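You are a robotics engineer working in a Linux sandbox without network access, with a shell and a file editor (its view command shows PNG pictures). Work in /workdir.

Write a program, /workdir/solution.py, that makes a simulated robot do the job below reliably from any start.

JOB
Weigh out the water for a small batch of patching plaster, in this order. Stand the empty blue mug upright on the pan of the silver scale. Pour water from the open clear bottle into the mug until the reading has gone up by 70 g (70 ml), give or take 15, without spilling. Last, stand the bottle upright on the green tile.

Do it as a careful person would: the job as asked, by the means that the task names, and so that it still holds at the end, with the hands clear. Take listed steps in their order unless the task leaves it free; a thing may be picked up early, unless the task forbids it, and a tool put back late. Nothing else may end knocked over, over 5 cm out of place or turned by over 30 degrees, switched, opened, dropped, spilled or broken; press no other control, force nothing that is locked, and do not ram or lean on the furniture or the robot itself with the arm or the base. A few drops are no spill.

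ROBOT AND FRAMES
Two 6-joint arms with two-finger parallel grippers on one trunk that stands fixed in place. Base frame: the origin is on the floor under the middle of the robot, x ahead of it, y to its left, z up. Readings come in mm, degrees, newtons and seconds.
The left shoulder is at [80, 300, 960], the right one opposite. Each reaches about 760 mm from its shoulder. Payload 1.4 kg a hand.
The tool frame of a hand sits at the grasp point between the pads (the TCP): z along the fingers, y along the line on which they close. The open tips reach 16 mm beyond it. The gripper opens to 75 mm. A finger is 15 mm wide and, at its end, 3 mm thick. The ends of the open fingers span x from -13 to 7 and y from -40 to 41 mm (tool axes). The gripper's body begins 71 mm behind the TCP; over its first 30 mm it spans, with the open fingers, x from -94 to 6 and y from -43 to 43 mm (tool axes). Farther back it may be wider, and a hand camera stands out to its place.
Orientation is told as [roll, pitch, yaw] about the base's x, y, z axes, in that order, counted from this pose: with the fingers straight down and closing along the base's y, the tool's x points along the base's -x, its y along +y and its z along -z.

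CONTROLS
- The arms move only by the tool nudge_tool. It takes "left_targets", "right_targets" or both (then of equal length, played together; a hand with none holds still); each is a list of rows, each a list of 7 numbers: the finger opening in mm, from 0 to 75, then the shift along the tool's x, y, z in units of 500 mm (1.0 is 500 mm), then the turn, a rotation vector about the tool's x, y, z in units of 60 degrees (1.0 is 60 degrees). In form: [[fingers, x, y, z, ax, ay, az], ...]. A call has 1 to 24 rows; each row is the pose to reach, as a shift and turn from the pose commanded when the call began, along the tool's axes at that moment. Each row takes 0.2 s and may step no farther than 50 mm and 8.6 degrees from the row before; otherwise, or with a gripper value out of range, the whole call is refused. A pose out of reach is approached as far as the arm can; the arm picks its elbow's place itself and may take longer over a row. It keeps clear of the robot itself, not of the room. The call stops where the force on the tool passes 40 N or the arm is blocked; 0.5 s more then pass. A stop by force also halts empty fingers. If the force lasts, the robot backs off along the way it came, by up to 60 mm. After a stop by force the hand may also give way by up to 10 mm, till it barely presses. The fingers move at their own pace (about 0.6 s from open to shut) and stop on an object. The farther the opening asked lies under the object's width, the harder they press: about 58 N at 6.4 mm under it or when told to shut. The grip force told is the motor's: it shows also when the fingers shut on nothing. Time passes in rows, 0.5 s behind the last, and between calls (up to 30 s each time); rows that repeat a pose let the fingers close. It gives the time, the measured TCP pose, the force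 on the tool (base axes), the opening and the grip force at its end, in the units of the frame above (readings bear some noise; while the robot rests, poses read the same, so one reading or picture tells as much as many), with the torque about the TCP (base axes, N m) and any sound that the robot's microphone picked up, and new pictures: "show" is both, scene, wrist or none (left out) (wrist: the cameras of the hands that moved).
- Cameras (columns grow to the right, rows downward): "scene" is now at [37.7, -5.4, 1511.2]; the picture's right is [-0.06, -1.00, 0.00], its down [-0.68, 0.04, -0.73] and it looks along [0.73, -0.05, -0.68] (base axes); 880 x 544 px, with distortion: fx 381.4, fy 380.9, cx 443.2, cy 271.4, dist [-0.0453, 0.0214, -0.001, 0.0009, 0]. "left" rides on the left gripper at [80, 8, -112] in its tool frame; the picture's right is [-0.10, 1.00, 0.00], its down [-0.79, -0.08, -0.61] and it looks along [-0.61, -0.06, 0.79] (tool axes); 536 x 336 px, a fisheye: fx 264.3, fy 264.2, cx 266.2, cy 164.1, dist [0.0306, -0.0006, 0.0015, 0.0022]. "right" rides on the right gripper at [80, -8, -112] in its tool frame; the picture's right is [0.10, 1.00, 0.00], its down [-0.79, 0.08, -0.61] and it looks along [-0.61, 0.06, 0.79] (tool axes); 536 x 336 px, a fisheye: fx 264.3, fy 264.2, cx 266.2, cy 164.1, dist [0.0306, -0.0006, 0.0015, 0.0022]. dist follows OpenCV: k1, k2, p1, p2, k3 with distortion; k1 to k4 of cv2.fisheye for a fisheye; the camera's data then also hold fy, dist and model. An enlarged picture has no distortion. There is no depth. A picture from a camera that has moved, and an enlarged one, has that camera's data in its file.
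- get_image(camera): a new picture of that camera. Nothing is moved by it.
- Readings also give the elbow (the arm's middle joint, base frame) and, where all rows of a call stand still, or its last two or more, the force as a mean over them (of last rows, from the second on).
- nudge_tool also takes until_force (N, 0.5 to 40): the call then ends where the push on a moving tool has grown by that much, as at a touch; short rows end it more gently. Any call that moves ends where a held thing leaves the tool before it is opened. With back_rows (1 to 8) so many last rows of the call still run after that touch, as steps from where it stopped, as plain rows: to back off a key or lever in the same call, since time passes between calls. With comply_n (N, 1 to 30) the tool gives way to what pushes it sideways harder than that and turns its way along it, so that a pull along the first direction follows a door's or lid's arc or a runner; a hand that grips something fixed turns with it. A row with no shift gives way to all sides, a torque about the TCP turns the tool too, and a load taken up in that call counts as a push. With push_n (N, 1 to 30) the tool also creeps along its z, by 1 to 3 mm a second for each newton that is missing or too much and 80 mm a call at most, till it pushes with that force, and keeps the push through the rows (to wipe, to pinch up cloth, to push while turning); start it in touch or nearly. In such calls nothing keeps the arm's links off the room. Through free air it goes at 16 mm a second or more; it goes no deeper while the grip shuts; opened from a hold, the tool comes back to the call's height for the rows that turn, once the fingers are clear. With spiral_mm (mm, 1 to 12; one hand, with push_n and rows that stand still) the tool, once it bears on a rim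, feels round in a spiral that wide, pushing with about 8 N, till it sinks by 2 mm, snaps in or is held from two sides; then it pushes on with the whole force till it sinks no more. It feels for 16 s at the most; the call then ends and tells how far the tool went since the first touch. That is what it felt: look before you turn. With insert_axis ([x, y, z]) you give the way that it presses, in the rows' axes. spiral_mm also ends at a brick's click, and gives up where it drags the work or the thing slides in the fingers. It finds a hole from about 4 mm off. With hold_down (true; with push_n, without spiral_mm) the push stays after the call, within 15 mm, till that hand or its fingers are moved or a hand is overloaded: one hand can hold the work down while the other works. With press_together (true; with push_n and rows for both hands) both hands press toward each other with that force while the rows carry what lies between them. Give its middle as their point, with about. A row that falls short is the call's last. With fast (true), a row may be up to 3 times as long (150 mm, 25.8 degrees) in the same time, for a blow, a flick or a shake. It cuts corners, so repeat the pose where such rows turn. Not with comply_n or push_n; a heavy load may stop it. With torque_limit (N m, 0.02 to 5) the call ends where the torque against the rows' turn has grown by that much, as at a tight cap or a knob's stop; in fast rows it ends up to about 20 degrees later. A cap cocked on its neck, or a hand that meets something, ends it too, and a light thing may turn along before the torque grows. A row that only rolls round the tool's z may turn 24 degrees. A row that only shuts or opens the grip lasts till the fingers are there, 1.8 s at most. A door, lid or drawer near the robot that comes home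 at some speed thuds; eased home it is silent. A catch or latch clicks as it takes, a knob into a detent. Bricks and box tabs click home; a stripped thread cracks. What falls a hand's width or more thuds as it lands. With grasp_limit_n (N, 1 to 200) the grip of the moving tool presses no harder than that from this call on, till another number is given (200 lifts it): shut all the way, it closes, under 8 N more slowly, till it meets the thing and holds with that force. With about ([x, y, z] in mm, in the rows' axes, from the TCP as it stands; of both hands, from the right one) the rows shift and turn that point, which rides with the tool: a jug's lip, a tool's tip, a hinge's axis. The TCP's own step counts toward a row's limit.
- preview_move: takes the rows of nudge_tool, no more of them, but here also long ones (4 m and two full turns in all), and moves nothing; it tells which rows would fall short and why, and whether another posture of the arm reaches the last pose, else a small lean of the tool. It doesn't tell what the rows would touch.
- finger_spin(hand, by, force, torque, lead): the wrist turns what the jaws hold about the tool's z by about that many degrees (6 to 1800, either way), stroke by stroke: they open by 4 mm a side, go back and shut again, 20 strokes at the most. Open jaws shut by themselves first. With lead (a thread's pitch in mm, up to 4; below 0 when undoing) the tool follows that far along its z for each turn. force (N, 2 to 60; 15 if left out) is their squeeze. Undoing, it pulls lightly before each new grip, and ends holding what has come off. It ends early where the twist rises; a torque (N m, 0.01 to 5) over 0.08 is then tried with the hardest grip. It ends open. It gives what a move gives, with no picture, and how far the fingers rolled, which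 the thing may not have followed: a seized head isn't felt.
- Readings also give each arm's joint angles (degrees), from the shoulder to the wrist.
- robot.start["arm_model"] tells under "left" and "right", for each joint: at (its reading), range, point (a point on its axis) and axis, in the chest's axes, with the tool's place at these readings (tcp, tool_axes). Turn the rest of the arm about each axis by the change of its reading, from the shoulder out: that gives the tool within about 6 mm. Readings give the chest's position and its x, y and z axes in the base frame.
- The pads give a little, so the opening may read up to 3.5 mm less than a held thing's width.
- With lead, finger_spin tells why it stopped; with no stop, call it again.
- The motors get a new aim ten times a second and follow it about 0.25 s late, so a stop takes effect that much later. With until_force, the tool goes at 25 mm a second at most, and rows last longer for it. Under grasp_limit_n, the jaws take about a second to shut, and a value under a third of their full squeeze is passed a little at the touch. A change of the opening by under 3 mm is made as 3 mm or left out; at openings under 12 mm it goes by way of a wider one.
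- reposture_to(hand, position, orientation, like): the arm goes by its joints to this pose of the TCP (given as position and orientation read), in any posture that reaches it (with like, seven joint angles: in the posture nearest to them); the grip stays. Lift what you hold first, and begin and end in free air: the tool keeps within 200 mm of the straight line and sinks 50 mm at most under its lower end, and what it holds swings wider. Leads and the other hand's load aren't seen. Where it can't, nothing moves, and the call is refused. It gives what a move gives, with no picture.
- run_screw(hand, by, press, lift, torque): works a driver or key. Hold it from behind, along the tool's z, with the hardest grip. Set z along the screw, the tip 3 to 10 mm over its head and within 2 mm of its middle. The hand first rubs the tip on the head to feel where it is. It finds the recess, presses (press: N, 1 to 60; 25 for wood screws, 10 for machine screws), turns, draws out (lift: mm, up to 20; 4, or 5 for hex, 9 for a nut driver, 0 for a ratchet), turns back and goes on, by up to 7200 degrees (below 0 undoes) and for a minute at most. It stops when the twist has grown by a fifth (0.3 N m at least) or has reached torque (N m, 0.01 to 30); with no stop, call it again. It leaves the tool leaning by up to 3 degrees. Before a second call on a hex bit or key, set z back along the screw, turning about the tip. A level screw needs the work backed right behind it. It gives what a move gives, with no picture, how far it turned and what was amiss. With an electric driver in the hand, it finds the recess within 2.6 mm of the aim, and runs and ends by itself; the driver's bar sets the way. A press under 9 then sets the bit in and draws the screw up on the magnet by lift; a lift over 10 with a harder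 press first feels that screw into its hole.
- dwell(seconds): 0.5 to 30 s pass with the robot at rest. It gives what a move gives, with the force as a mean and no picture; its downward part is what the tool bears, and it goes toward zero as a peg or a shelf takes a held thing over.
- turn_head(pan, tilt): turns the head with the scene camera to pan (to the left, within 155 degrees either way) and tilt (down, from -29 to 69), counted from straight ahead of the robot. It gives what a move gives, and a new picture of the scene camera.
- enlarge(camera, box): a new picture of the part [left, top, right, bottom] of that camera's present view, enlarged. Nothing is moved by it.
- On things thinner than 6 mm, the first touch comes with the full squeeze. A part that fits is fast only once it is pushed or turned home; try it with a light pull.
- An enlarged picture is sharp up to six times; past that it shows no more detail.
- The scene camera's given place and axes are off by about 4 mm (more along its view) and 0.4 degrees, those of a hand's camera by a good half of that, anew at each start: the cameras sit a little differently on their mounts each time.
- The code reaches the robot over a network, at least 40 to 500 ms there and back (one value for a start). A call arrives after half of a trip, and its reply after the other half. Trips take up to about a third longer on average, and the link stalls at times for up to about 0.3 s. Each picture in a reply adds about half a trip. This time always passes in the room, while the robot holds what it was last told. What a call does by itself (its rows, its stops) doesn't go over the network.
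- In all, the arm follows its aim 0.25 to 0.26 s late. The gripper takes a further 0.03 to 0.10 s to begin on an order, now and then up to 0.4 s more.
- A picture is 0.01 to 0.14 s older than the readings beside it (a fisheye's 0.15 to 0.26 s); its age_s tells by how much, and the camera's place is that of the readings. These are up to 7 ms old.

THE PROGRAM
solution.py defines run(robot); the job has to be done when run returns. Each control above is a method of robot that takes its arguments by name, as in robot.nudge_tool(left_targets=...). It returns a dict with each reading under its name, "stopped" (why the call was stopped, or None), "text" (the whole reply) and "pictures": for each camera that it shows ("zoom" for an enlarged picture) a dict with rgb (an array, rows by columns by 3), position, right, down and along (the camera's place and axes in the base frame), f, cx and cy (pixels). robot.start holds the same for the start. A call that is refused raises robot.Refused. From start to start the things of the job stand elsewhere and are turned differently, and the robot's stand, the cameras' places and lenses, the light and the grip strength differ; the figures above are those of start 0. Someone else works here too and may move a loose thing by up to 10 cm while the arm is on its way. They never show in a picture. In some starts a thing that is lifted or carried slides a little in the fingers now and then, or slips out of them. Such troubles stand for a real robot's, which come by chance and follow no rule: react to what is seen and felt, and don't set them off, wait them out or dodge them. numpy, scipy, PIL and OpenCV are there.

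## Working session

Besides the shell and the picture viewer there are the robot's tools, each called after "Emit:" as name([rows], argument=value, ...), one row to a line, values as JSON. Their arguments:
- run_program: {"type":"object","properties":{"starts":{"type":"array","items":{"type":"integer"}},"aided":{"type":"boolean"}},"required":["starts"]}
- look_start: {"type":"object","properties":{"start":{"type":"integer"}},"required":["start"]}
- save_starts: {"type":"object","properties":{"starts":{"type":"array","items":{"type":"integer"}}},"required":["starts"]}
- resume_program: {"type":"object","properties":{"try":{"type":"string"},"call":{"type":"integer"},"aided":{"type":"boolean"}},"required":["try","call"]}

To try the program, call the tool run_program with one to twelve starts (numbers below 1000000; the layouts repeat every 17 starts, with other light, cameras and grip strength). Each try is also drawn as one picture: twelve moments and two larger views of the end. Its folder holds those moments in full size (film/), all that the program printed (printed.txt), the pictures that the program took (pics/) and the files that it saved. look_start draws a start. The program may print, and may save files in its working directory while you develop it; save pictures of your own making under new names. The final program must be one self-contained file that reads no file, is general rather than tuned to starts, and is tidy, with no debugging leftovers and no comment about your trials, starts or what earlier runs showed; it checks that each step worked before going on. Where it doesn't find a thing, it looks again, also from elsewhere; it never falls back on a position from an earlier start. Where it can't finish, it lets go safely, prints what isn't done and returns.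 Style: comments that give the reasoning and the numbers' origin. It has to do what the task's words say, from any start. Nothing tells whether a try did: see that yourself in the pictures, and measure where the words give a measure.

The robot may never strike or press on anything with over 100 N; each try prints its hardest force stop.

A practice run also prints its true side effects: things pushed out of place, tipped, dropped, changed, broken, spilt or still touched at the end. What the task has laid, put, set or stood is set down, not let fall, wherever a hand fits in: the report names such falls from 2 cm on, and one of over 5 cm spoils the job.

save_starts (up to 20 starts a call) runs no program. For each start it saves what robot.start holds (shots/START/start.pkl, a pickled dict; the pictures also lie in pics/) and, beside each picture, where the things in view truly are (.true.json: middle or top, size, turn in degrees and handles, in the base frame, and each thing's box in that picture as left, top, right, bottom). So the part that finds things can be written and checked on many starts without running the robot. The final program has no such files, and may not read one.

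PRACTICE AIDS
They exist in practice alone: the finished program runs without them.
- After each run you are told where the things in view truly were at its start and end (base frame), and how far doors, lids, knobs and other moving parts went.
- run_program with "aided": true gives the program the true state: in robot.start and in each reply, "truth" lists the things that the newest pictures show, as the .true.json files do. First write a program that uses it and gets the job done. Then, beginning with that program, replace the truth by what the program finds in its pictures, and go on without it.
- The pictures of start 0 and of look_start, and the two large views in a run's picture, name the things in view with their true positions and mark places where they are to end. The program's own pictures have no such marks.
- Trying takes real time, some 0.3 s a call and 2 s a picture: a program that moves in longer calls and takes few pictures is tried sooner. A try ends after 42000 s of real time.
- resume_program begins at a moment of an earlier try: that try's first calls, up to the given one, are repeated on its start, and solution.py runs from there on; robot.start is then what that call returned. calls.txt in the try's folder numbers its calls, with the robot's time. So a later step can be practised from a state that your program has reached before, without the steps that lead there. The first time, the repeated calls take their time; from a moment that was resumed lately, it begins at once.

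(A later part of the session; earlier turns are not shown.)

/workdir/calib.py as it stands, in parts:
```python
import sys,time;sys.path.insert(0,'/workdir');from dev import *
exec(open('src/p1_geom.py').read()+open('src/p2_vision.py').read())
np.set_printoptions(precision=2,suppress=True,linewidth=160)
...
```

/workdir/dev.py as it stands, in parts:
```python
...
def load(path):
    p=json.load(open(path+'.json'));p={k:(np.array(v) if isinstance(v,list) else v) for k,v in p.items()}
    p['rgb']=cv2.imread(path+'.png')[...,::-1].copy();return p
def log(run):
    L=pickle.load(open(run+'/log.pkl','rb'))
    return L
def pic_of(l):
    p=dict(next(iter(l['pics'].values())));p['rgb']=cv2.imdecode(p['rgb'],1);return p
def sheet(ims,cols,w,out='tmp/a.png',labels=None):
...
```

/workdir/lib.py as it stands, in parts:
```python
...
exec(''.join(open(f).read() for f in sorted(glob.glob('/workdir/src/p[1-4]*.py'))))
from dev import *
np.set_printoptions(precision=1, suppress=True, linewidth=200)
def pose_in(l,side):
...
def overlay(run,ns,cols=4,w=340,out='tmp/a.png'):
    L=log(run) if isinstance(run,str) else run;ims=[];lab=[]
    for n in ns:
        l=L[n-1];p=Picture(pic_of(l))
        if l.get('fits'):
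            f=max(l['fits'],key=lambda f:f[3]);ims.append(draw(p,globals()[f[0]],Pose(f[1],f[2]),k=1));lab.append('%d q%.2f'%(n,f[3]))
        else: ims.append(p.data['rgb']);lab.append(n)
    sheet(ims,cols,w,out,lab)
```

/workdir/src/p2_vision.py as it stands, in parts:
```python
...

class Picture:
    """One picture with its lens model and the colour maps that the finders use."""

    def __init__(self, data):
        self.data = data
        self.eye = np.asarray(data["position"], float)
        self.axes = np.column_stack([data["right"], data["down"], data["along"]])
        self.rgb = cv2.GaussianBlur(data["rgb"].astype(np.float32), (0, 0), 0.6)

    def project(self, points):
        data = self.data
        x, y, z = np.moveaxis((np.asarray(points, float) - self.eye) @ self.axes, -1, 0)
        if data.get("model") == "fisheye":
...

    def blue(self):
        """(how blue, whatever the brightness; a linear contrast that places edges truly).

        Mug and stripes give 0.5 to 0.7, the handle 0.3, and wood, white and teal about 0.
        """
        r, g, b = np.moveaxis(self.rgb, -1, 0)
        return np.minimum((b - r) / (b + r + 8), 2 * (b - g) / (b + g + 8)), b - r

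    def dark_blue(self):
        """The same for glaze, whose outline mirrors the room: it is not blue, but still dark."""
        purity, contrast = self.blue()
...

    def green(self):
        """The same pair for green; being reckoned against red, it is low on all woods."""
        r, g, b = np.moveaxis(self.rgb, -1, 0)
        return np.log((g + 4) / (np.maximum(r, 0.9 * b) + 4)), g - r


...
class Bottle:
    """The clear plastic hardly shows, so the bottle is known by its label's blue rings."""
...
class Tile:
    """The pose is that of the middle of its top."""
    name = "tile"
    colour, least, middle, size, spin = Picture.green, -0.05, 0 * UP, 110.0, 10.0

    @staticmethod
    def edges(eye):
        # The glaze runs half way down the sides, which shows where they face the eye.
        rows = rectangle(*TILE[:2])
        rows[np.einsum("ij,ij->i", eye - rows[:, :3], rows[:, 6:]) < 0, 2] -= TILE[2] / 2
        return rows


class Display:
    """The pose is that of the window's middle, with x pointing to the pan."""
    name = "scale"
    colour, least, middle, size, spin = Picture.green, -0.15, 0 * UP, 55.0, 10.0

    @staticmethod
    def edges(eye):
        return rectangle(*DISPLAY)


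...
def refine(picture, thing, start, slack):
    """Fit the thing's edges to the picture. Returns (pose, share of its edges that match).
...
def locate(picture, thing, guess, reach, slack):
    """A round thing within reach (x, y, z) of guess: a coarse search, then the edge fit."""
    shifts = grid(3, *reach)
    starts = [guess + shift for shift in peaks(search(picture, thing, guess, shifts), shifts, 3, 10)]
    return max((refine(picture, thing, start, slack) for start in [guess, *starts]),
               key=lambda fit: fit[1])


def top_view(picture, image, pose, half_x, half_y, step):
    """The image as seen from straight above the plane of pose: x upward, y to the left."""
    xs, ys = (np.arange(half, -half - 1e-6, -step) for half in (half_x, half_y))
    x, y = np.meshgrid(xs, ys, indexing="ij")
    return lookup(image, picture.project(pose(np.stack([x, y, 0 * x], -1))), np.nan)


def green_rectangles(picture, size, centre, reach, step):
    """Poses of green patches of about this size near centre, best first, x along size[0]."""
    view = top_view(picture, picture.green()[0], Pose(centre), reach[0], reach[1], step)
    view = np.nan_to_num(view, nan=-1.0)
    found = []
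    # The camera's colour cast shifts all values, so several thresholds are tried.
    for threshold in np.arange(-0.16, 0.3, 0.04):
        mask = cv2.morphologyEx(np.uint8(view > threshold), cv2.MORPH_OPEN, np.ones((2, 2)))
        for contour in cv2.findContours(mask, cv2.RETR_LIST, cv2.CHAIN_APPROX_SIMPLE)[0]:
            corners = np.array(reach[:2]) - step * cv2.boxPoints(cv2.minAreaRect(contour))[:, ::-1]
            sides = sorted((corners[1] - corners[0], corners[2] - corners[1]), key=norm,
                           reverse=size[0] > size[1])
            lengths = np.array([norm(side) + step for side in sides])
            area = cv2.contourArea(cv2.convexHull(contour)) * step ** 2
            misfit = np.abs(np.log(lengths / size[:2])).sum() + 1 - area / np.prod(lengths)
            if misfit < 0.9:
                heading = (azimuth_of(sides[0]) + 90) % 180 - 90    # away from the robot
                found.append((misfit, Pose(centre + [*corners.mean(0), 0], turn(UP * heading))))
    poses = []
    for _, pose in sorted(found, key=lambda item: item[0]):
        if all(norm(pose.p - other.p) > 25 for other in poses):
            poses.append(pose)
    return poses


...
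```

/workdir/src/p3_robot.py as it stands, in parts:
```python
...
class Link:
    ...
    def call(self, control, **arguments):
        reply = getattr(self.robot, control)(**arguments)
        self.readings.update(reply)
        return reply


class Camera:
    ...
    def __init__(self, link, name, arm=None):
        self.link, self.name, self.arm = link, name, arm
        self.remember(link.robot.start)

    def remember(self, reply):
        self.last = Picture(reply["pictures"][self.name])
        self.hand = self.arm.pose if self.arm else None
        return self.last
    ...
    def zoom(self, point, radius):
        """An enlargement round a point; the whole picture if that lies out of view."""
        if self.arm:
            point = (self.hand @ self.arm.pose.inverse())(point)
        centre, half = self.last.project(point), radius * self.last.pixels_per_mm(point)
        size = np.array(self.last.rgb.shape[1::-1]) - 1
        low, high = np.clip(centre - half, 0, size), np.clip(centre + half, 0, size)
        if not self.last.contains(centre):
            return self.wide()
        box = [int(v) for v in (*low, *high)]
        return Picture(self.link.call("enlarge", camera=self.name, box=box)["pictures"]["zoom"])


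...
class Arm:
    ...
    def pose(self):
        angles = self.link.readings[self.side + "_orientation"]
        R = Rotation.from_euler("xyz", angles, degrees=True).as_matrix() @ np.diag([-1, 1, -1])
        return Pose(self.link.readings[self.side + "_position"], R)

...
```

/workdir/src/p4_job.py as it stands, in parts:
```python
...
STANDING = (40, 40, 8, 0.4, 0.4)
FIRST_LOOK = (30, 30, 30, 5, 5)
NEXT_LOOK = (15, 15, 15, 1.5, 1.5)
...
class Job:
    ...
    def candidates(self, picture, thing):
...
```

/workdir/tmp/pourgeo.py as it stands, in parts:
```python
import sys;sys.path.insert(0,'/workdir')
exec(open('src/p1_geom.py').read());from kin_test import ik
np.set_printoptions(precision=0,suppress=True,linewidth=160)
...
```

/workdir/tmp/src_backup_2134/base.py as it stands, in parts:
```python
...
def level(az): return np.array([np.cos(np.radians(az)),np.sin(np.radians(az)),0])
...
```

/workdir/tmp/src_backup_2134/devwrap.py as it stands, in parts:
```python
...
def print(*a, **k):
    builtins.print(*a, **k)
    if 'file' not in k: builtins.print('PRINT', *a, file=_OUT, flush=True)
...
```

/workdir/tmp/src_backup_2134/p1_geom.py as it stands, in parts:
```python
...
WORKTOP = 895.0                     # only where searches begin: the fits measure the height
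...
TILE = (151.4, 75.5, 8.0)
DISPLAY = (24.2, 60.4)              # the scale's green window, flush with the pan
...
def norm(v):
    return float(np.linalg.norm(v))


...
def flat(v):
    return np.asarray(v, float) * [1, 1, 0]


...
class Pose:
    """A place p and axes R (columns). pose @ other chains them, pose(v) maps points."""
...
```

View /workdir/tmp/a.png

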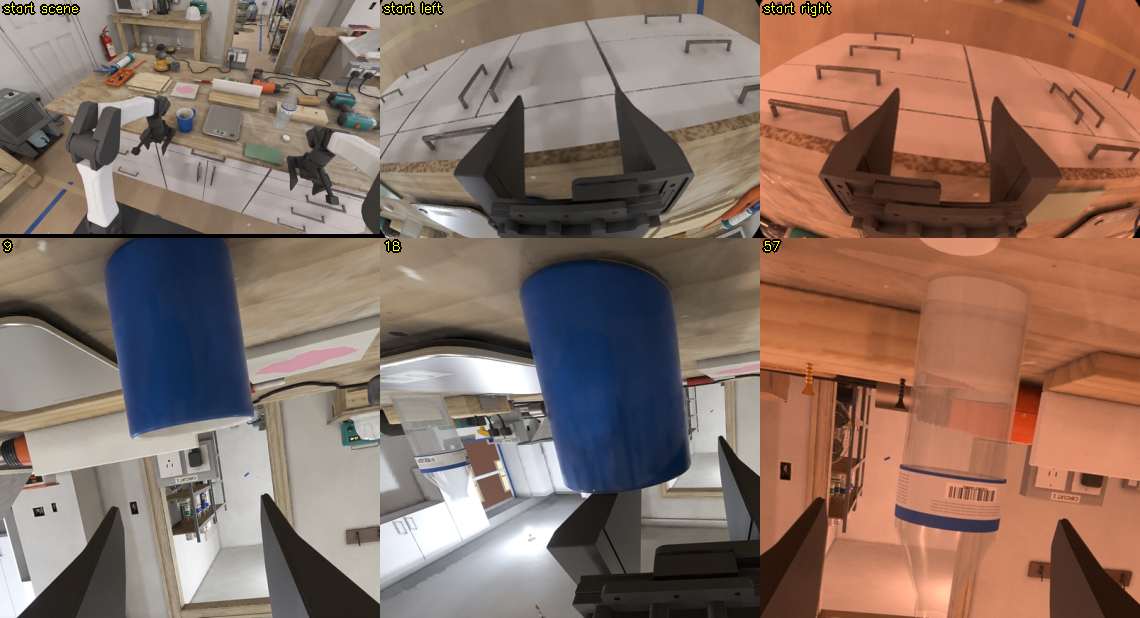

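Emit:
save_starts(starts=[100,101,102,103,104,105,106,107,108,109,110,111,112,113,114,115,116,117,118,119])

```text
shots/100: start.pkl, pics/000_scene.true.json, pics/000_right.true.json, pics/000_left.true.json
shots/101: start.pkl, pics/000_scene.true.json, pics/000_right.true.json, pics/000_left.true.json
shots/102: start.pkl, pics/000_scene.true.json, pics/000_right.true.json, pics/000_left.true.json
shots/103: start.pkl, pics/000_scene.true.json, pics/000_right.true.json, pics/000_left.true.json
shots/104: start.pkl, pics/000_scene.true.json, pics/000_right.true.json, pics/000_left.true.json
shots/105: start.pkl, pics/000_scene.true.json, pics/000_right.true.json, pics/000_left.true.json
shots/106: start.pkl, pics/000_scene.true.json, pics/000_right.true.json, pics/000_left.true.json
shots/107: start.pkl, pics/000_scene.true.json, pics/000_right.true.json, pics/000_left.true.json
shots/108: start.pkl, pics/000_scene.true.json, pics/000_right.true.json, pics/000_left.true.json
shots/109: start.pkl, pics/000_scene.true.json, pics/000_right.true.json, pics/000_left.true.json
shots/110: start.pkl, pics/000_scene.true.json, pics/000_right.true.json, pics/000_left.true.json
shots/111: start.pkl, pics/000_scene.true.json, pics/000_right.true.json, pics/000_left.true.json
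shots/112: start.pkl, pics/000_scene.true.json, pics/000_right.true.json, pics/000_left.true.json
shots/113: start.pkl, pics/000_scene.true.json, pics/000_right.true.json, pics/000_left.true.json
shots/114: start.pkl, pics/000_scene.true.json, pics/000_right.true.json, pics/000_left.true.json
shots/115: start.pkl, pics/000_scene.true.json, pics/000_right.true.json, pics/000_left.true.json
shots/116: start.pkl, pics/000_scene.true.json, pics/000_right.true.json, pics/000_left.true.json
shots/117: start.pkl, pics/000_scene.true.json, pics/000_right.true.json, pics/000_left.true.json
shots/118: start.pkl, pics/000_scene.true.json, pics/000_right.true.json, pics/000_left.true.json
shots/119: start.pkl, pics/000_scene.true.json, pics/000_right.true.json, pics/000_left.true.json
```

Emit:
save_starts(starts=[120,121,122,123,124,125,126,127,128,129,130,131,132,133,134,135,136,137,138,139])

```text
shots/120: start.pkl, pics/000_scene.true.json, pics/000_right.true.json, pics/000_left.true.json
shots/121: start.pkl, pics/000_scene.true.json, pics/000_right.true.json, pics/000_left.true.json
shots/122: start.pkl, pics/000_scene.true.json, pics/000_right.true.json, pics/000_left.true.json
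shots/123: start.pkl, pics/000_scene.true.json, pics/000_right.true.json, pics/000_left.true.json
shots/124: start.pkl, pics/000_scene.true.json, pics/000_right.true.json, pics/000_left.true.json
shots/125: start.pkl, pics/000_scene.true.json, pics/000_right.true.json, pics/000_left.true.json
shots/126: start.pkl, pics/000_scene.true.json, pics/000_right.true.json, pics/000_left.true.json
shots/127: start.pkl, pics/000_scene.true.json, pics/000_right.true.json, pics/000_left.true.json
shots/128: start.pkl, pics/000_scene.true.json, pics/000_right.true.json, pics/000_left.true.json
shots/129: start.pkl, pics/000_scene.true.json, pics/000_right.true.json, pics/000_left.true.json
shots/130: start.pkl, pics/000_scene.true.json, pics/000_right.true.json, pics/000_left.true.json
shots/131: start.pkl, pics/000_scene.true.json, pics/000_right.true.json, pics/000_left.true.json
shots/132: start.pkl, pics/000_scene.true.json, pics/000_right.true.json, pics/000_left.true.json
shots/133: start.pkl, pics/000_scene.true.json, pics/000_right.true.json, pics/000_left.true.json
shots/134: start.pkl, pics/000_scene.true.json, pics/000_right.true.json, pics/000_left.true.json
shots/135: start.pkl, pics/000_scene.true.json, pics/000_right.true.json, pics/000_left.true.json
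shots/136: start.pkl, pics/000_scene.true.json, pics/000_right.true.json, pics/000_left.true.json
shots/137: start.pkl, pics/000_scene.true.json, pics/000_right.true.json, pics/000_left.true.json
shots/138: start.pkl, pics/000_scene.true.json, pics/000_right.true.json, pics/000_left.true.json
shots/139: start.pkl, pics/000_scene.true.json, pics/000_right.true.json, pics/000_left.true.json
```

Emit:
save_starts(starts=[140,141,142,143,144,145,146,147,148,149,150,151,152,153,154,155,156,157,158,159])

```text
shots/140: start.pkl, pics/000_scene.true.json, pics/000_right.true.json, pics/000_left.true.json
shots/141: start.pkl, pics/000_scene.true.json, pics/000_right.true.json, pics/000_left.true.json
shots/142: start.pkl, pics/000_scene.true.json, pics/000_right.true.json, pics/000_left.true.json
shots/143: start.pkl, pics/000_scene.true.json, pics/000_right.true.json, pics/000_left.true.json
shots/144: start.pkl, pics/000_scene.true.json, pics/000_right.true.json, pics/000_left.true.json
shots/145: start.pkl, pics/000_scene.true.json, pics/000_right.true.json, pics/000_left.true.json
shots/146: start.pkl, pics/000_scene.true.json, pics/000_right.true.json, pics/000_left.true.json
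shots/147: start.pkl, pics/000_scene.true.json, pics/000_right.true.json, pics/000_left.true.json
shots/148: start.pkl, pics/000_scene.true.json, pics/000_right.true.json, pics/000_left.true.json
shots/149: start.pkl, pics/000_scene.true.json, pics/000_right.true.json, pics/000_left.true.json
shots/150: start.pkl, pics/000_scene.true.json, pics/000_right.true.json, pics/000_left.true.json
shots/151: start.pkl, pics/000_scene.true.json, pics/000_right.true.json, pics/000_left.true.json
shots/152: start.pkl, pics/000_scene.true.json, pics/000_right.true.json, pics/000_left.true.json
shots/153: start.pkl, pics/000_scene.true.json, pics/000_right.true.json, pics/000_left.true.json
shots/154: start.pkl, pics/000_scene.true.json, pics/000_right.true.json, pics/000_left.true.json
shots/155: start.pkl, pics/000_scene.true.json, pics/000_right.true.json, pics/000_left.true.json
shots/156: start.pkl, pics/000_scene.true.json, pics/000_right.true.json, pics/000_left.true.json
shots/157: start.pkl, pics/000_scene.true.json, pics/000_right.true.json, pics/000_left.true.json
shots/158: start.pkl, pics/000_scene.true.json, pics/000_right.true.json, pics/000_left.true.json
shots/159: start.pkl, pics/000_scene.true.json, pics/000_right.true.json, pics/000_left.true.json
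```

```bash
cd /workdir && rm -f tmp/a.png tmp/b.png && python - <<'EOF'
from lib import *
import pickle,os
ns=sorted(int(d) for d in os.listdir('shots'))
S={n:pickle.load(open(f'shots/{n}/start.pkl','rb')) for n in ns}
sheet([S[n]['pictures']['scene']['rgb'] for n in ns],11,120,'tmp/a.png',ns)
sheet([S[n]['pictures'][c]['rgb'] for n in ns for c in ('left','right')],14,95,'tmp/b.png',[n if c==0 else '' for n in ns for c in (0,1)])
EOF
```

```text
(no output)
```

View /workdir/tmp/a.png

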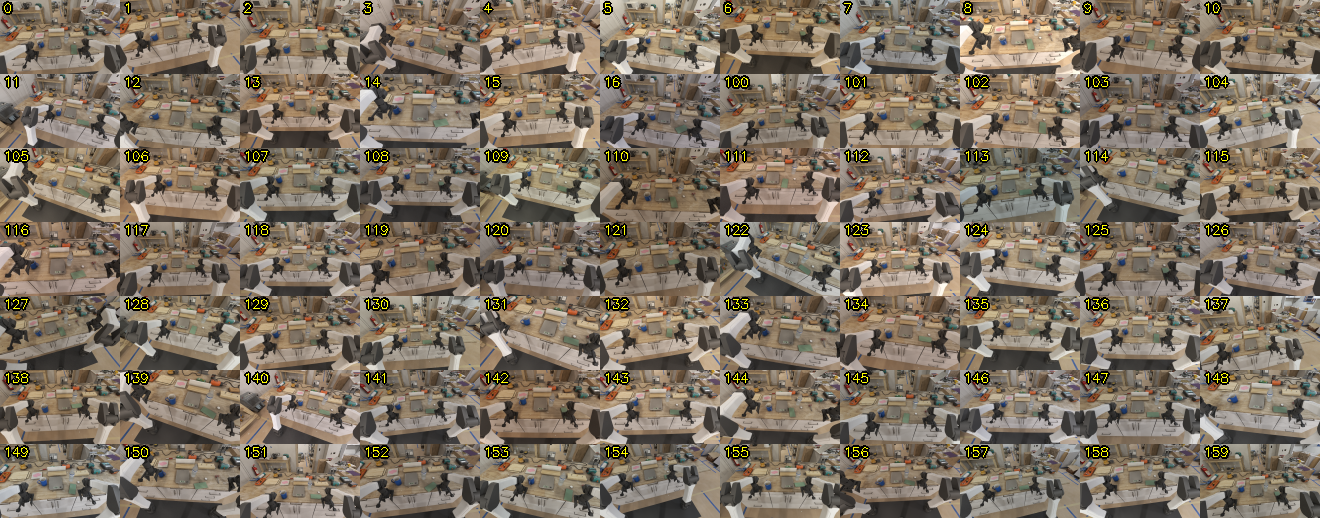

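View /workdir/tmp/b.png

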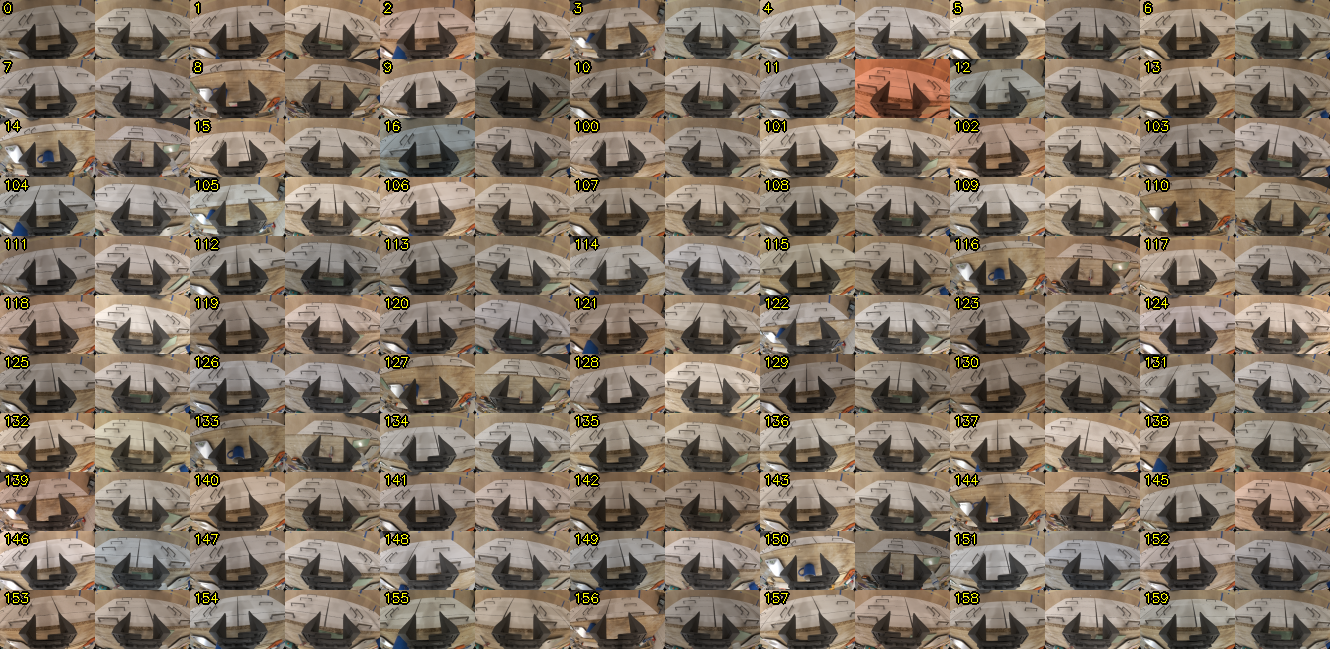

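```bash
cd /workdir && python - <<'EOF'
from lib import *
import pickle,os
np.set_printoptions(precision=2)
ns=sorted(int(d) for d in os.listdir('shots'))
S={n:pickle.load(open(f'shots/{n}/start.pkl','rb')) for n in ns}
def ch(px): 
    px=px.astype(float)+1; return np.median(np.log(px[:,[0,2]]/px[:,[1]]),0)
for c in ('scene','left','right'):
    A=[];B=[];C=[];D=[]
    for n in ns:
        im=cv2.blur(S[n]['pictures'][c]['rgb'].astype(np.float32),(3,3)).reshape(-1,3)
        v=im.sum(1)
        A.append(ch(im)); B.append(ch(im[v<np.percentile(v,12)])); C.append(ch(im[v>np.percentile(v,85)]))
        # coolest third
        w=np.log((im[:,0]+1)/(im[:,2]+1)); D.append(ch(im[w<np.percentile(w,40)]))
    A,B,C,D=map(np.array,(A,B,C,D))
    for nm,Q in (('all',A),('dark',B),('bright',C),('cool',D)):
        print(c,nm,'mean',np.median(Q,0),'sd',Q.std(0),'min',Q.min(0),'max',Q.max(0),' sd vs cool',(Q-D).std(0))
    if c=='right': i=ns.index(11); print(A[i],B[i],C[i],D[i])
EOF
```

```text
scene all mean [ 0.09 -0.11] sd [0.04 0.04] min [-0.01 -0.21] max [ 0.17 -0.03]  sd vs cool [0.01 0.01]
scene dark mean [ 0.07 -0.07] sd [0.04 0.04] min [-0.05 -0.19] max [0.16 0.01]  sd vs cool [0.01 0.01]
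scene bright mean [ 0.05 -0.06] sd [0.03 0.03] min [-0.04 -0.15] max [0.12 0.01]  sd vs cool [0.   0.01]
scene cool mean [ 0.05 -0.06] sd [0.03 0.03] min [-0.04 -0.16] max [0.13 0.01]  sd vs cool [0. 0.]
left all mean [ 0.1 -0.1] sd [0.04 0.05] min [-0.04 -0.27] max [ 0.2  -0.01]  sd vs cool [0.01 0.03]
left dark mean [ 0.09 -0.11] sd [0.05 0.04] min [-0.07 -0.18] max [0.21 0.  ]  sd vs cool [0.01 0.01]
left bright mean [ 0.07 -0.07] sd [0.04 0.03] min [-0.05 -0.15] max [0.16 0.01]  sd vs cool [0. 0.]
left cool mean [ 0.07 -0.07] sd [0.04 0.03] min [-0.06 -0.15] max [0.16 0.01]  sd vs cool [0. 0.]
right all mean [ 0.09 -0.1 ] sd [0.06 0.05] min [-0.01 -0.33] max [0.49 0.  ]  sd vs cool [0.01 0.01]
right dark mean [ 0.08 -0.09] sd [0.06 0.05] min [-0.03 -0.34] max [0.53 0.01]  sd vs cool [0.01 0.01]
right bright mean [ 0.06 -0.06] sd [0.05 0.04] min [-0.02 -0.26] max [0.45 0.02]  sd vs cool [0. 0.]
right cool mean [ 0.07 -0.07] sd [0.05 0.04] min [-0.02 -0.26] max [0.45 0.02]  sd vs cool [0. 0.]
[ 0.49 -0.33] [ 0.53 -0.34] [ 0.45 -0.26] [ 0.45 -0.26]
```

```bash
cd /workdir && python - <<'EOF'
p='src/p1_geom.py'; s=open(p).read()
s=s.replace('''class Picture:
    """One picture with its lens model and the colour maps that the finders use."""

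    def __init__(self, data):
''','''def white_balance(rgb):
    """Gains that undo a camera's colour cast.

    The brightest sixth of a view of the room, short of glare, is white: cabinets, walls, robot.
    """
    pixels = rgb[rgb.max(-1) < 250] + 1.0
    brightness = pixels.sum(1)
    white = np.median(pixels[brightness >= np.percentile(brightness, 84)], 0)
    return np.float32(white.mean() / white)


class Picture:
    """One picture with its lens model and the colour maps that the finders use."""

    def __init__(self, data, gains):
''')
s=s.replace('''cv2.GaussianBlur(data["rgb"].astype(np.float32), (0, 0), 0.6)''','''cv2.GaussianBlur(data["rgb"] * gains, (0, 0), 0.6)''')
open(p,'w').write(s)
p='src/p3_robot.py'; s=open(p).read()
s=s.replace('''        self.remember(link.robot.start)

    def remember(self, reply):
        self.last = Picture(reply["pictures"][self.name])
''','''        self.gains = white_balance(link.robot.start["pictures"][name]["rgb"])
        self.remember(link.robot.start)

    def remember(self, reply):
        self.last = Picture(reply["pictures"][self.name], self.gains)
''')
s=s.replace('''        return Picture(self.link.call("enlarge", camera=self.name, box=box)["pictures"]["zoom"])
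''','''        reply = self.link.call("enlarge", camera=self.name, box=box)
        return Picture(reply["pictures"]["zoom"], self.gains)
''')
open(p,'w').write(s)
s=open('lib.py').read()
s=s.replace("p=Picture(pic_of(l))","p=Picture(pic_of(l),ONE)").replace("from dev import *","from dev import *\nONE=np.ones(3,np.float32)")
open('lib.py','w').write(s)
EOF
cat dev.py | head -30; cat > t_wb.py <<'EOF'
from lib import *
import pickle,sys,collections
rng=np.random.default_rng(0)
res=collections.defaultdict(list)
for run in sorted(glob.glob('runs/00[789]_*')):
    n=int(run.split('start')[1]); st=pickle.load(open(f'shots/{n}/start.pkl','rb'))
    G={c:white_balance(st['pictures'][c]['rgb']) for c in ('scene','left','right')}
    L=log(run); cnt=collections.Counter()
    for l in L:
        if not l.get('fits'): continue
        f=max(l['fits'],key=lambda f:f[3]); thing=globals()[f[0]]
        d=pic_of(l); eye=np.array(d['position'])
        cam='scene' if eye[2]>1350 else ('left' if ('pick_mug' in l['tag'] or 'place_mug' in l['tag']) else 'right')
        if 'stand_by' in l['tag'] : continue
        key=(cam,f[0]); cnt[key]+=1
        if cnt[key]>6 or (f[3]<0.4 and n!=11): continue
        out=[]
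        for g in (ONE,G[cam]):
            p=Picture(d,g); g0=Pose(f[1],f[2])+rng.normal(0,1.5,3)*[1,1,0]
            if f[3]<0.4: pose,q=locate(p,thing,g0,(42,42,36),FIRST_LOOK); print(n,l['n'],q,pose.p)
            else: pose,q=refine(p,thing,g0,STANDING if cam=='scene' else NEXT_LOOK)
            out+= [q,norm(pose(thing.middle)-Pose(f[1],f[2])(thing.middle))]
        if f[3]>=0.4: res[key].append(out)
np.set_printoptions(precision=2)
for k,v in res.items():
    v=np.array(v); print(k,len(v),'median',np.median(v,0),'minq',v[:,[0,2]].min(0),'maxd',v[:,[1,3]].max(0))
EOF
time python t_wb.py
```

```text
import json,cv2,numpy as np,pickle
def load(path):
    p=json.load(open(path+'.json'));p={k:(np.array(v) if isinstance(v,list) else v) for k,v in p.items()}
    p['rgb']=cv2.imread(path+'.png')[...,::-1].copy();return p
def log(run):
    L=pickle.load(open(run+'/log.pkl','rb'))
    return L
def pic_of(l):
    p=dict(next(iter(l['pics'].values())));p['rgb']=cv2.imdecode(p['rgb'],1);return p
def sheet(ims,cols,w,out='tmp/a.png',labels=None):
    o=[]
    for i,im in enumerate(ims):
        s=w/im.shape[1];im=cv2.resize(np.ascontiguousarray(im).astype(np.uint8),(w,int(im.shape[0]*s)),interpolation=cv2.INTER_AREA if s<1 else cv2.INTER_CUBIC)
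        if labels: cv2.putText(im,str(labels[i]),(3,12),0,0.42,(0,0,0),3);cv2.putText(im,str(labels[i]),(3,12),0,0.42,(255,255,0),1)
        o.append(im)
    rows=[]
    for i in range(0,len(o),cols):
        r=o[i:i+cols];h=max(x.shape[0] for x in r);r=[np.pad(x,((0,h-x.shape[0]),(0,0),(0,0))) for x in r]
        r+=[np.zeros((h,w,3),np.uint8)]*(cols-len(r));rows.append(np.hstack(r))
    cv2.imwrite(out,np.vstack(rows)[...,::-1])
def draw(pic,thing,pose,k=2,crop=None):
    im=cv2.resize(pic.data['rgb'],None,fx=k,fy=k,interpolation=cv2.INTER_CUBIC)
    r=thing.edges(pose.inverse()(pic.eye))
    for q in (pic.project(pose(r[:,:3]))+.5)*k-.5: cv2.circle(im,tuple((np.clip(q,-1e4,1e4)*16).round().astype(int)),16,(255,0,0),-1,cv2.LINE_AA,4)
    if crop:
        h=int(crop*pic.pixels_per_mm(pose(thing.middle))*k);c=(pic.project(pose(thing.middle))*k).astype(int);c=np.clip(c,0,im.shape[1::-1])
        im=np.pad(im,((h,h),(h,h),(0,0)))[c[1]:c[1]+2*h,c[0]:c[0]+2*h]
    return imTraceback (most recent call last):
  File "/workdir/t_wb.py", line 7, in <module>
    G={c:white_balance(st['pictures'][c]['rgb']) for c in ('scene','left','right')}
         ^^^^^^^^^^^^^
NameError: name 'white_balance' is not defined

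real	0m0.330s
user	0m0.487s
sys	0m0.035s
```

```bash
cd /workdir && python - <<'EOF'
p='src/p2_vision.py'; s=open(p).read()
a='''class Picture:
    """One picture with its lens model and the colour maps that the finders use."""

    def __init__(self, data):
'''
assert a in s
s=s.replace(a,'''def white_balance(rgb):
    """Gains that undo a camera's colour cast.

    The brightest sixth of a view of the room, short of glare, is white: cabinets, walls, robot.
    """
    pixels = rgb[rgb.max(-1) < 250] + 1.0
    brightness = pixels.sum(1)
    white = np.median(pixels[brightness >= np.percentile(brightness, 84)], 0)
    return np.float32(white.mean() / white)


class Picture:
    """One picture with its lens model and the colour maps that the finders use."""

    def __init__(self, data, gains):
''')
s=s.replace('''cv2.GaussianBlur(data["rgb"].astype(np.float32), (0, 0), 0.6)''','''cv2.GaussianBlur(data["rgb"] * gains, (0, 0), 0.6)''')
open(p,'w').write(s)
EOF
time python t_wb.py
```

```text
11 5 0.0 [665.   50.2 907.1]
11 5 0.0 [666.7  49.2 907.1]
11 57 0.0 [ 713.9 -229.6  891.7]
11 57 0.8035714285714286 [ 720.1 -220.   919. ]
11 69 0.0 [ 714.8 -226.3  891.7]
11 69 0.8303571428571429 [ 721.7 -220.1  919. ]
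11 81 0.0 [ 713.3 -229.1  891.7]
11 81 0.8125 [ 719.7 -220.2  918.6]
11 93 0.0 [ 718.9 -228.2  891.9]
11 93 0.8035714285714286 [ 720.6 -220.2  919. ]
11 105 0.0 [ 712.3 -228.1  891.7]
11 105 0.7857142857142857 [ 721.3 -220.3  919.1]
11 117 0.0 [ 717.3 -226.7  891.6]
11 117 0.7767857142857143 [ 717.9 -220.6  918.1]
('scene', 'Display') 102 median [1.   0.05 1.   0.14] minq [0.84 0.97] maxd [0.52 0.7 ]
('scene', 'Mug') 84 median [0.85 0.35 0.87 0.74] minq [0.33 0.35] maxd [5.62 6.15]
('left', 'Mug') 102 median [0.88 0.05 0.9  0.13] minq [0.49 0.51] maxd [18.07 27.77]
('scene', 'Tile') 73 median [1.   0.08 1.   0.66] minq [0.72 0.74] maxd [0.95 3.01]
('scene', 'Bottle') 41 median [0.74 0.94 0.78 1.05] minq [0.59 0.65] maxd [1.62 3.34]
('right', 'Bottle') 89 median [0.84 0.09 0.91 0.56] minq [0.47 0.46] maxd [0.57 2.37]
('right', 'DentedBottle') 93 median [0.68 0.13 0.62 0.9 ] minq [0.45 0.32] maxd [7.28 7.88]
('right', 'Mug') 36 median [0.85 0.09 0.89 0.82] minq [0.65 0.78] maxd [4.62 7.1 ]
real	1m3.025s
user	1m2.304s
sys	0m0.748s
```

```bash
cd /workdir && cat > t_wb2.py <<'EOF'
from lib import *
import pickle,sys,collections
rng=np.random.default_rng(0)
res=collections.defaultdict(list)
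def half(self):
    p,c=self.blue(); return p,c-0.3*self.rgb[...,0]
for run in sorted(glob.glob('runs/00[789]_*')):
    n=int(run.split('start')[1]); st=pickle.load(open(f'shots/{n}/start.pkl','rb'))
    G={c:white_balance(st['pictures'][c]['rgb']) for c in ('scene','left','right')}
    L=log(run); cnt=collections.Counter(); prev=None
    for l in L:
        if not l.get('fits'): continue
        f=max(l['fits'],key=lambda f:f[3]); thing=globals()[f[0]]
        if f[0]=='Mug' and f[3]<0.6 and 'watch' not in l['tag']: print('lowmug',run[-10:],l['n'],l['tag'],round(f[3],2))
        if 'Bottle' not in f[0] or f[3]<0.4: continue
        d=pic_of(l); eye=np.array(d['position'])
        cam='scene' if eye[2]>1350 else 'right'
        key=(cam,f[0],'trickle' in l['tag']); cnt[key]+=1
        if cnt[key]>5 : continue
        out=[];g0=Pose(f[1],f[2])+rng.normal(0,1.5,3)*[1,1,0]
        tb=np.array(l['truth']['water bottle']['centre'])
        for g,col in ((ONE,Picture.blue),(G[cam],Picture.blue),(G[cam],half),(G[cam],Picture.dark_blue)):
            Bottle.colour=col
            p=Picture(d,g)
            pose,q=refine(p,thing,g0,STANDING if cam=='scene' else (NEXT_LOOK if f[0]=='Bottle' else thing.play))
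            out+= [[q,*(pose(thing.middle)-Pose(f[1],f[2])(thing.middle))]]
        res[key].append(out)
        if out[1][0]<0.45: print(run[-10:],l['n'],l['tag'],np.array(out)[:,0].round(2)*100)
np.set_printoptions(precision=2)
for k,v in res.items():
    v=np.array(v); print(k,len(v),'median q',np.median(v[...,0],0),'p10',np.percentile(v[...,0],10,axis=0),'minq',v[...,0].min(0),'d',np.median(np.linalg.norm(v[...,1:],axis=2),0))
EOF
time python t_wb2.py
```

```text
lowmug 007_start0 14 next_step/pick_mug/approach/look/zoom 0.47
lowmug 007_start0 17 next_step/pick_mug/approach/look/zoom 0.47
lowmug 007_start0 20 next_step/pick_mug/approach/look/zoom 0.51
lowmug 007_start0 23 next_step/pick_mug/approach/look/zoom 0.51
lowmug 007_start0 34 next_step/pick_mug/look/zoom 0.54
lowmug 007_start2 19 next_step/pick_mug/approach/look/zoom 0.55
lowmug 007_start2 21 next_step/pick_mug/approach/look/zoom 0.55
lowmug 007_start2 24 next_step/pick_mug/approach/look/zoom 0.5
lowmug 007_start2 26 next_step/pick_mug/approach/look/zoom 0.51
lowmug 007_start2 39 next_step/place_mug/zoom 0.59
lowmug 007_start6 9 next_step/mug_is_on_pan/find/inspect/zoom 0.6
lowmug 007_start6 12 next_step/pick_mug/look/zoom 0.52
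lowmug 007_start6 15 next_step/pick_mug/approach/look/zoom 0.59
lowmug 007_start6 17 next_step/pick_mug/approach/look/zoom 0.58
lowmug 007_start6 19 next_step/pick_mug/approach/look/zoom 0.51
lowmug 007_start6 23 next_step/pick_mug/approach/look/zoom 0.52
lowmug 007_start6 27 next_step/pick_mug/lift/check_hold/zoom 0.56
lowmug 007_start6 33 next_step/place_mug/zoom 0.13
lowmug 007_start6 56 next_step/mug_is_on_pan/find/inspect/zoom 0.47
lowmug 007_start6 59 next_step/pick_mug/look/zoom 0.51
lowmug 007_start6 62 next_step/pick_mug/approach/look/zoom 0.51
lowmug 007_start6 64 next_step/pick_mug/approach/look/zoom 0.49
lowmug 007_start6 72 next_step/pick_mug/approach/look/zoom 0.6
lowmug 007_start6 87 next_step/place_mug/zoom 0.48
lowmug 007_start6 90 next_step/place_mug/zoom 0.55
lowmug 007_start6 93 next_step/place_mug/zoom 0.42
lowmug 007_start6 96 next_step/place_mug/zoom 0.47
lowmug 007_start6 99 next_step/place_mug/zoom 0.49
lowmug 007_start6 115 next_step/mug_is_on_pan/inspect/zoom 0.48
007_start6 142 next_step/pick_bottle/lift/check_hold/zoom [55. 44. 62. 59.]
lowmug 007_start6 147 next_step/pour/mug_is_on_pan/inspect/zoom 0.46
lowmug 007_start6 299 next_step/mug_is_on_pan/inspect/zoom 0.6
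lowmug 008_start1 5 next_step/mug_is_on_pan/find/inspect/zoom 0.0
lowmug 008_start3 5 next_step/mug_is_on_pan/find/inspect/zoom 0.0
lowmug 008_start3 17 next_step/mug_is_on_pan/find/inspect/zoom 0.0
lowmug 008_start4 5 next_step/mug_is_on_pan/find/inspect/zoom 0.0
lowmug 008_start5 5 next_step/mug_is_on_pan/find/inspect/zoom 0.0
lowmug 008_start7 5 next_step/mug_is_on_pan/find/inspect/zoom 0.0
lowmug 09_start10 5 next_step/mug_is_on_pan/find/inspect/zoom 0.0
lowmug 09_start11 5 next_step/mug_is_on_pan/find/inspect/zoom 0.0
lowmug 09_start12 5 next_step/mug_is_on_pan/find/inspect/zoom 0.0
lowmug 09_start13 5 next_step/mug_is_on_pan/find/inspect/zoom 0.0
09_start13 90 next_step/pour/insist_on_hold/check_hold/wide [48. 43. 59. 60.]
lowmug 09_start14 5 next_step/mug_is_on_pan/find/inspect/zoom 0.0
lowmug 09_start14 13 next_step/mug_is_on_pan/find/inspect/zoom 0.0
lowmug 09_start15 5 next_step/mug_is_on_pan/find/inspect/zoom 0.0
lowmug 09_start16 5 next_step/mug_is_on_pan/find/inspect/zoom 0.0
lowmug 09_start16 13 next_step/pick_mug/approach/look/zoom 0.54
lowmug 09_start16 17 next_step/mug_is_on_pan/find/inspect/zoom 0.0
09_start16 79 next_step/pick_bottle/lift/check_hold/zoom [60. 45. 62. 62.]
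09_start16 202 next_step/place_bottle/place/check_hold/zoom [48. 45. 58. 55.]
lowmug 009_start8 5 next_step/mug_is_on_pan/find/inspect/zoom 0.0
lowmug 009_start8 7 next_step/mug_is_on_pan/find/spot/<genexpr>/inspect/zoom 0.57
009_start8 70 next_step/pick_bottle/lift/check_hold/wide [50. 38. 63. 63.]
lowmug 009_start9 5 next_step/mug_is_on_pan/find/inspect/zoom 0.0
009_start9 113 next_step/pick_bottle/lift/check_hold/zoom [48. 34. 51. 50.]
009_start9 130 next_step/pour/trickle/insist_on_hold/check_hold/zoom [54. 36. 66. 66.]
009_start9 134 next_step/pour/trickle/insist_on_hold/check_hold/zoom [58. 38. 63. 64.]
009_start9 138 next_step/pour/trickle/insist_on_hold/check_hold/zoom [59. 42. 62. 62.]
009_start9 142 next_step/pour/trickle/insist_on_hold/check_hold/zoom [60. 40. 62. 62.]
009_start9 146 next_step/pour/trickle/insist_on_hold/check_hold/zoom [56. 41. 62. 62.]
('scene', 'Bottle', False) 40 median q [0.74 0.78 0.78 0.79] p10 [0.65 0.71 0.71 0.71] minq [0.58 0.65 0.65 0.65] d [0.96 1.06 0.95 0.99]
('right', 'Bottle', False) 78 median q [0.88 0.92 0.91 0.92] p10 [0.66 0.68 0.77 0.75] minq [0.47 0.53 0.53 0.53] d [0.08 0.46 0.19 0.32]
('right', 'DentedBottle', False) 80 median q [0.66 0.58 0.71 0.7 ] p10 [0.56 0.47 0.62 0.62] minq [0.48 0.34 0.51 0.5 ] d [0.43 1.   0.52 0.5 ]
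('right', 'DentedBottle', True) 80 median q [0.71 0.65 0.75 0.75] p10 [0.65 0.57 0.7  0.7 ] minq [0.54 0.36 0.62 0.62] d [0.37 0.87 0.43 0.4 ]
real	0m48.013s
user	0m47.723s
sys	0m0.322s
```

```bash
cd /workdir && python - <<'EOF'
p='src/p2_vision.py'; s=open(p).read()
a=s[s.index('    def blue(self):'):s.index('    def green(self):')]
s=s.replace(a,'''    def blue(self):
        """(how blue, whatever the brightness; a linear contrast that places edges truly).

        Mug and stripes give 0.5 to 0.7, the handle 0.3, and wood, white and teal 0 or less.
        The contrast counts darkness too: glaze mirrors the room at its outline, yet stays dark.
        """
        r, g, b = np.moveaxis(self.rgb, -1, 0)
        return np.minimum((b - r) / (b + r + 8), 2 * (b - g) / (b + g + 8)), b - 2 * r

''')
s=s.replace('Picture.dark_blue','Picture.blue')
open(p,'w').write(s)
EOF
cat shots/100/pics/000_scene.true.json | head -c 900; cat > t_find.py <<'EOF'
from lib import *
import pickle,os,json,collections
ns=sorted(int(d) for d in os.listdir('shots'))
class J: worktop=WORKTOP; foot_height=Job.foot_height
R=collections.defaultdict(list); V=collections.defaultdict(list)
for n in ns:
    st=pickle.load(open(f'shots/{n}/start.pkl','rb')); d=st['pictures']['scene']
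    T=json.load(open(f'shots/{n}/pics/000_scene.true.json')); T={t['name']:t for t in (T if isinstance(T,list) else T['things'])}
    tr={}
    if 'mug' in T: tr[Mug]=np.array(T['mug']['centre'])-19*level(T['mug']['yaw'])
    if 'water bottle' in T: tr[Bottle]=np.array(T['water bottle']['centre'])
    if 'wall tile' in T: tr[Tile]=np.array(T['wall tile']['centre'])
    if 'tint scale pan' in T: tr[Display]=np.array(T['tint scale pan']['top'])-[104,0,0]
    for wb in (0,1):
        p=Picture(d,white_balance(d['rgb']) if wb else ONE)
        for th,c in tr.items():
            C=Job.candidates(J(),p,th); k=[i for i,x in enumerate(C) if norm(flat(x.p-c))<25]
            R[th.name,wb].append((n,k[0] if k else -1,len(C)))
            if th in (Tile,Display) and k:
                v=top_view(p,p.green()[0],C[k[0]],*(np.array(TILE[:2] if th is Tile else DISPLAY)/2-5),2); V[th.name,wb].append(np.nanpercentile(v,60))
for k,v in R.items(): print(k,len(v),'rank',collections.Counter(x[1] for x in v),'missed',[x[0] for x in v if x[1]<0 or x[1]>3])
np.set_printoptions(precision=2)
for k,v in V.items(): print(k,np.percentile(v,[0,10,50,90,100]))
EOF
time python t_find.py
```

```text
{"time_s": 0.0, "things": [{"name": "mug", "centre": [543.0, 261.0, 942.0], "size": [116.0, 78.0, 95.0], "yaw": 58.0, "tilt": 0, "foot_top_z": [895.0, 990.0], "handles": [[571.0, 307.0, 950.0]], "box": [274, 321, 327, 381]}, {"name": "tint scale pan", "top": [667.0, 50.0, 913.0], "size": [146.0, 140.0], "yaw": -90.0}, {"name": "water bottle", "centre": [711.0, -116.0, 991.0], "size": [64.0, 64.0, 192.0], "yaw": -90.0, "tilt": 0, "foot_top_z": [895.0, 1087.0], "box": [455, 234, 483, 309]}, {"name": "wall tile", "centre": [551.0, -195.0, 899.0], "size": [152.0, 76.0, 8.0], "yaw": 87.0, "tilt": 0, "foot_top_z":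 [895.0, 903.0], "box": [476, 332, 547, 361]}, {"name": "water bottle cap", "centre": [629.0, -250.0, 901.0], "size": [31.0, 31.0, 12.0], "yaw": -90.0, "tilt": 0, "foot_top_z": [895.0, 907.0], "box": [520, 313, 533, 325]}, {"name": "small mixing paddle", "centre": [626.0, -400.0, 908.('mug', 0) 77 rank Counter({0: 76, -1: 1}) missed [7]
('bottle', 0) 77 rank Counter({0: 68, 1: 6, 2: 2, 3: 1}) missed []
('tile', 0) 77 rank Counter({0: 64, -1: 12, 2: 1}) missed [1, 6, 10, 103, 108, 120, 125, 137, 142, 146, 154, 159]
('scale', 0) 77 rank Counter({0: 75, 1: 2}) missed []
('mug', 1) 77 rank Counter({0: 77}) missed []
('bottle', 1) 77 rank Counter({0: 77}) missed []
('tile', 1) 77 rank Counter({0: 65, -1: 12}) missed [1, 6, 10, 103, 108, 120, 125, 137, 142, 146, 154, 159]
('scale', 1) 77 rank Counter({0: 74, 1: 3}) missed []
('tile', 0) [0.08 0.11 0.15 0.19 0.25]
('scale', 0) [-0.04 -0.02  0.03  0.06  0.14]
('tile', 1) [0.18 0.19 0.2  0.22 0.23]
('scale', 1) [0.05 0.07 0.08 0.1  0.12]
real	1m9.349s
user	1m3.520s
sys	0m6.559s
```

```bash
cd /workdir && python - <<'EOF'
p='src/p2_vision.py'; s=open(p).read()
s=s.replace("Picture.green, -0.05,","Picture.green, 0.0,").replace("Picture.green, -0.15,","Picture.green, -0.08,")
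s=s.replace('''    # The camera's colour cast shifts all values, so several thresholds are tried.
    for threshold in np.arange(-0.16, 0.3, 0.04):''','''    # Light and neighbours differ from place to place, so several thresholds are tried.
    for threshold in np.arange(-0.08, 0.2, 0.03):''')
s=s.replace('''        """The same pair for green; being reckoned against red, it is low on all woods."""''','''        """The same pair for green: the tile gives 0.2, the display 0.08, grey 0 and wood less."""''')
open(p,'w').write(s)
EOF
cat > t_first.py <<'EOF'
from lib import *
import sys
for run in sys.argv[1:]:
    L=log(run); head={}; out=[]; prev={}
    for l in L:
        if not l.get('fits'): continue
        f=max(l['fits'],key=lambda f:f[3]); P=Pose(f[1],f[2]); th=globals()[f[0]]
        if 'inspect' in l['tag'] and f[3]>0.4: head[f[0]]=P
        if l['tag'].endswith(('pick_mug/look/zoom','pick_bottle/look/zoom')):
            d=P(th.middle)-head[f[0]](th.middle); out.append('%s %.0f z%.0f t%.1f q%.2f'%(f[0][0],norm(flat(d)),d[2],P.tilt,f[3]))
    # true moves while not held
    mv=[]
    for nm in ('mug','water bottle','wall tile','tint scale pan'):
        last=None
        for l in L:
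            t=l['truth'].get(nm)
            if not t: continue
            c=np.array(t.get('centre',t.get('top')))
            held=any(w in l['tag'] for w in (('place_mug','pick_mug/lift','stand_by/place') if nm=='mug' else ('pour','place_bottle','pick_bottle/lift','stand_by/place') if nm=='water bottle' else ()))
            if last is not None and norm(c-last)>6 and not held: mv.append((nm,l['n'],l['tag'][-30:],round(norm(c-last))))
            last=c
    print(run[-10:],out,mv)
EOF
python t_first.py runs/00[89]_*; grep -n "lift\|insist\|PRINT" runs/009_start9/dev.txt | cut -c1-200 | sed -n 5,16p
```

```text
008_start1 ['M 7 z-18 t3.9 q0.92', 'B 4 z2 t5.1 q0.92', 'B 4 z3 t5.1 q0.92'] []
008_start3 ['M 8 z-18 t4.2 q0.61', 'M 10 z-19 t4.1 q0.61', 'B 2 z-2 t2.9 q0.96'] []
008_start4 ['M 6 z-19 t5.6 q0.87', 'B 5 z-8 t2.6 q0.96'] []
008_start5 ['M 6 z31 t5.2 q0.85', 'B 3 z1 t2.1 q0.96'] []
008_start7 ['M 10 z-13 t2.7 q0.95', 'B 11 z17 t2.5 q0.88', 'B 11 z17 t2.7 q0.89'] []
09_start10 ['M 12 z19 t3.0 q0.88', 'B 13 z-1 t1.1 q0.91'] []
09_start11 ['M 2 z-25 t6.6 q0.93', 'B 0 z0 t0.0 q0.00', 'B 0 z0 t0.0 q0.00', 'B 0 z0 t0.0 q0.00', 'B 0 z0 t0.1 q0.00', 'B 0 z0 t0.0 q0.00', 'B 0 z0 t0.0 q0.00', 'B 0 z0 t0.0 q0.00', 'B 0 z0 t0.0 q0.00', 'B 0 z0 t0.0 q0.00', 'B 0 z0 t0.0 q0.00', 'B 0 z0 t0.0 q0.00'] []
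09_start12 ['M 9 z14 t1.9 q0.91', 'B 4 z19 t3.0 q0.94'] []
09_start13 ['M 7 z5 t0.2 q0.79', 'B 2 z5 t1.4 q0.88'] []
09_start14 ['M 53 z7 t3.3 q0.91', 'M 15 z10 t2.9 q0.89', 'B 3 z12 t2.4 q0.95'] [('mug', 8, 'next_step/pick_mug/move', 53), ('mug', 9, 'next_step/pick_mug/look/zoom', 33)]
09_start15 ['M 3 z4 t2.2 q0.89', 'B 14 z12 t2.7 q0.96'] []
09_start16 ['M 4 z3 t2.1 q0.90', 'M 3 z4 t2.0 q0.88', 'B 11 z39 t5.1 q0.91'] [('mug', 10, '/pick_mug/approach/settle/move', 76)]
009_start8 ['M 5 z-24 t5.6 q0.82', 'B 8 z-1 t1.0 q0.94'] []
009_start9 ['M 6 z5 t2.0 q0.91', 'B 4 z16 t2.3 q0.96', 'B 4 z16 t2.1 q0.96'] []
61:61 t 70.5 next_step/pick_bottle/lift/fingers r 5 [ 727.  -180.8  994.3] F [-0.2 -0.5  1.6] w 56.7 18.2 q [64. -3. 89.  1.]
62:62 t 71.9 next_step/pick_bottle/lift/bear r 4 [ 731.8 -179.8  995.9] F [-4.6 -1.1 -1.1] w 56.7 18.5 q [65. -6. 90.  1.]
63:63 t 73.8 next_step/pick_bottle/lift/move r 4 [ 735.1 -178.3 1026.1] F [-5.1 -0.9 -2.2] w 56.4 17.2 q [59. -1. 90.  1.]
64:    64 pick_bottle/lift/check_hold/zoom DentedBottle [ 738.2 -178.3  934. ] axis [-4.2 -1.8] tilt 4.6 q 0.21 err [-1.7  2.6 38.7] truetilt 0
65:    65 pick_bottle/lift/check_hold/wide DentedBottle [ 741.6 -176.1  906.8] axis [-3.7 -2.5] tilt 4.5 q 0.87 err [ 2.3  3.7 11.5] truetilt 0
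70:    69 pour/insist_on_hold/check_hold/zoom DentedBottle [ 735.9 -177.8  934.4] axis [-2.3 -2.1] tilt 3.1 q 0.82 err [ 0.1  3.6 10.3] truetilt 1
71:PRINT Looking afresh, because the bottle has slid in the fingers.
113:110 t 117.7 next_step/pick_bottle/lift/fingers r 5 [ 725.  -180.5  992.8] F [-7.1 -1.3 -0.1] w 55.6 17.0 q [66. -5. 90.  1.]
114:111 t 119.0 next_step/pick_bottle/lift/bear r 4 [ 729.4 -180.1  994.5] F [-1.   0.   0.4] w 55.6 16.7 q [66. -7. 90.  1.]
115:112 t 120.4 next_step/pick_bottle/lift/move r 4 [ 730.3 -180.7 1013.2] F [-6.5 -0.8 -3.4] w 55.6 17.0 q [62. -2. 90.  1.]
116:    113 pick_bottle/lift/check_hold/zoom DentedBottle [ 736.3 -180.2  926.2] axis [-4.4 -2.1] tilt 4.9 q 0.46 err [ 0.9  2.3 11.9] truetilt 1
117:    114 pick_bottle/lift/check_hold/wide DentedBottle [ 757.6 -176.   913.9] axis [-6. -2.] tilt 6.3 q 0.15 err [19.6  6.7 -0.6] truetilt 1
```

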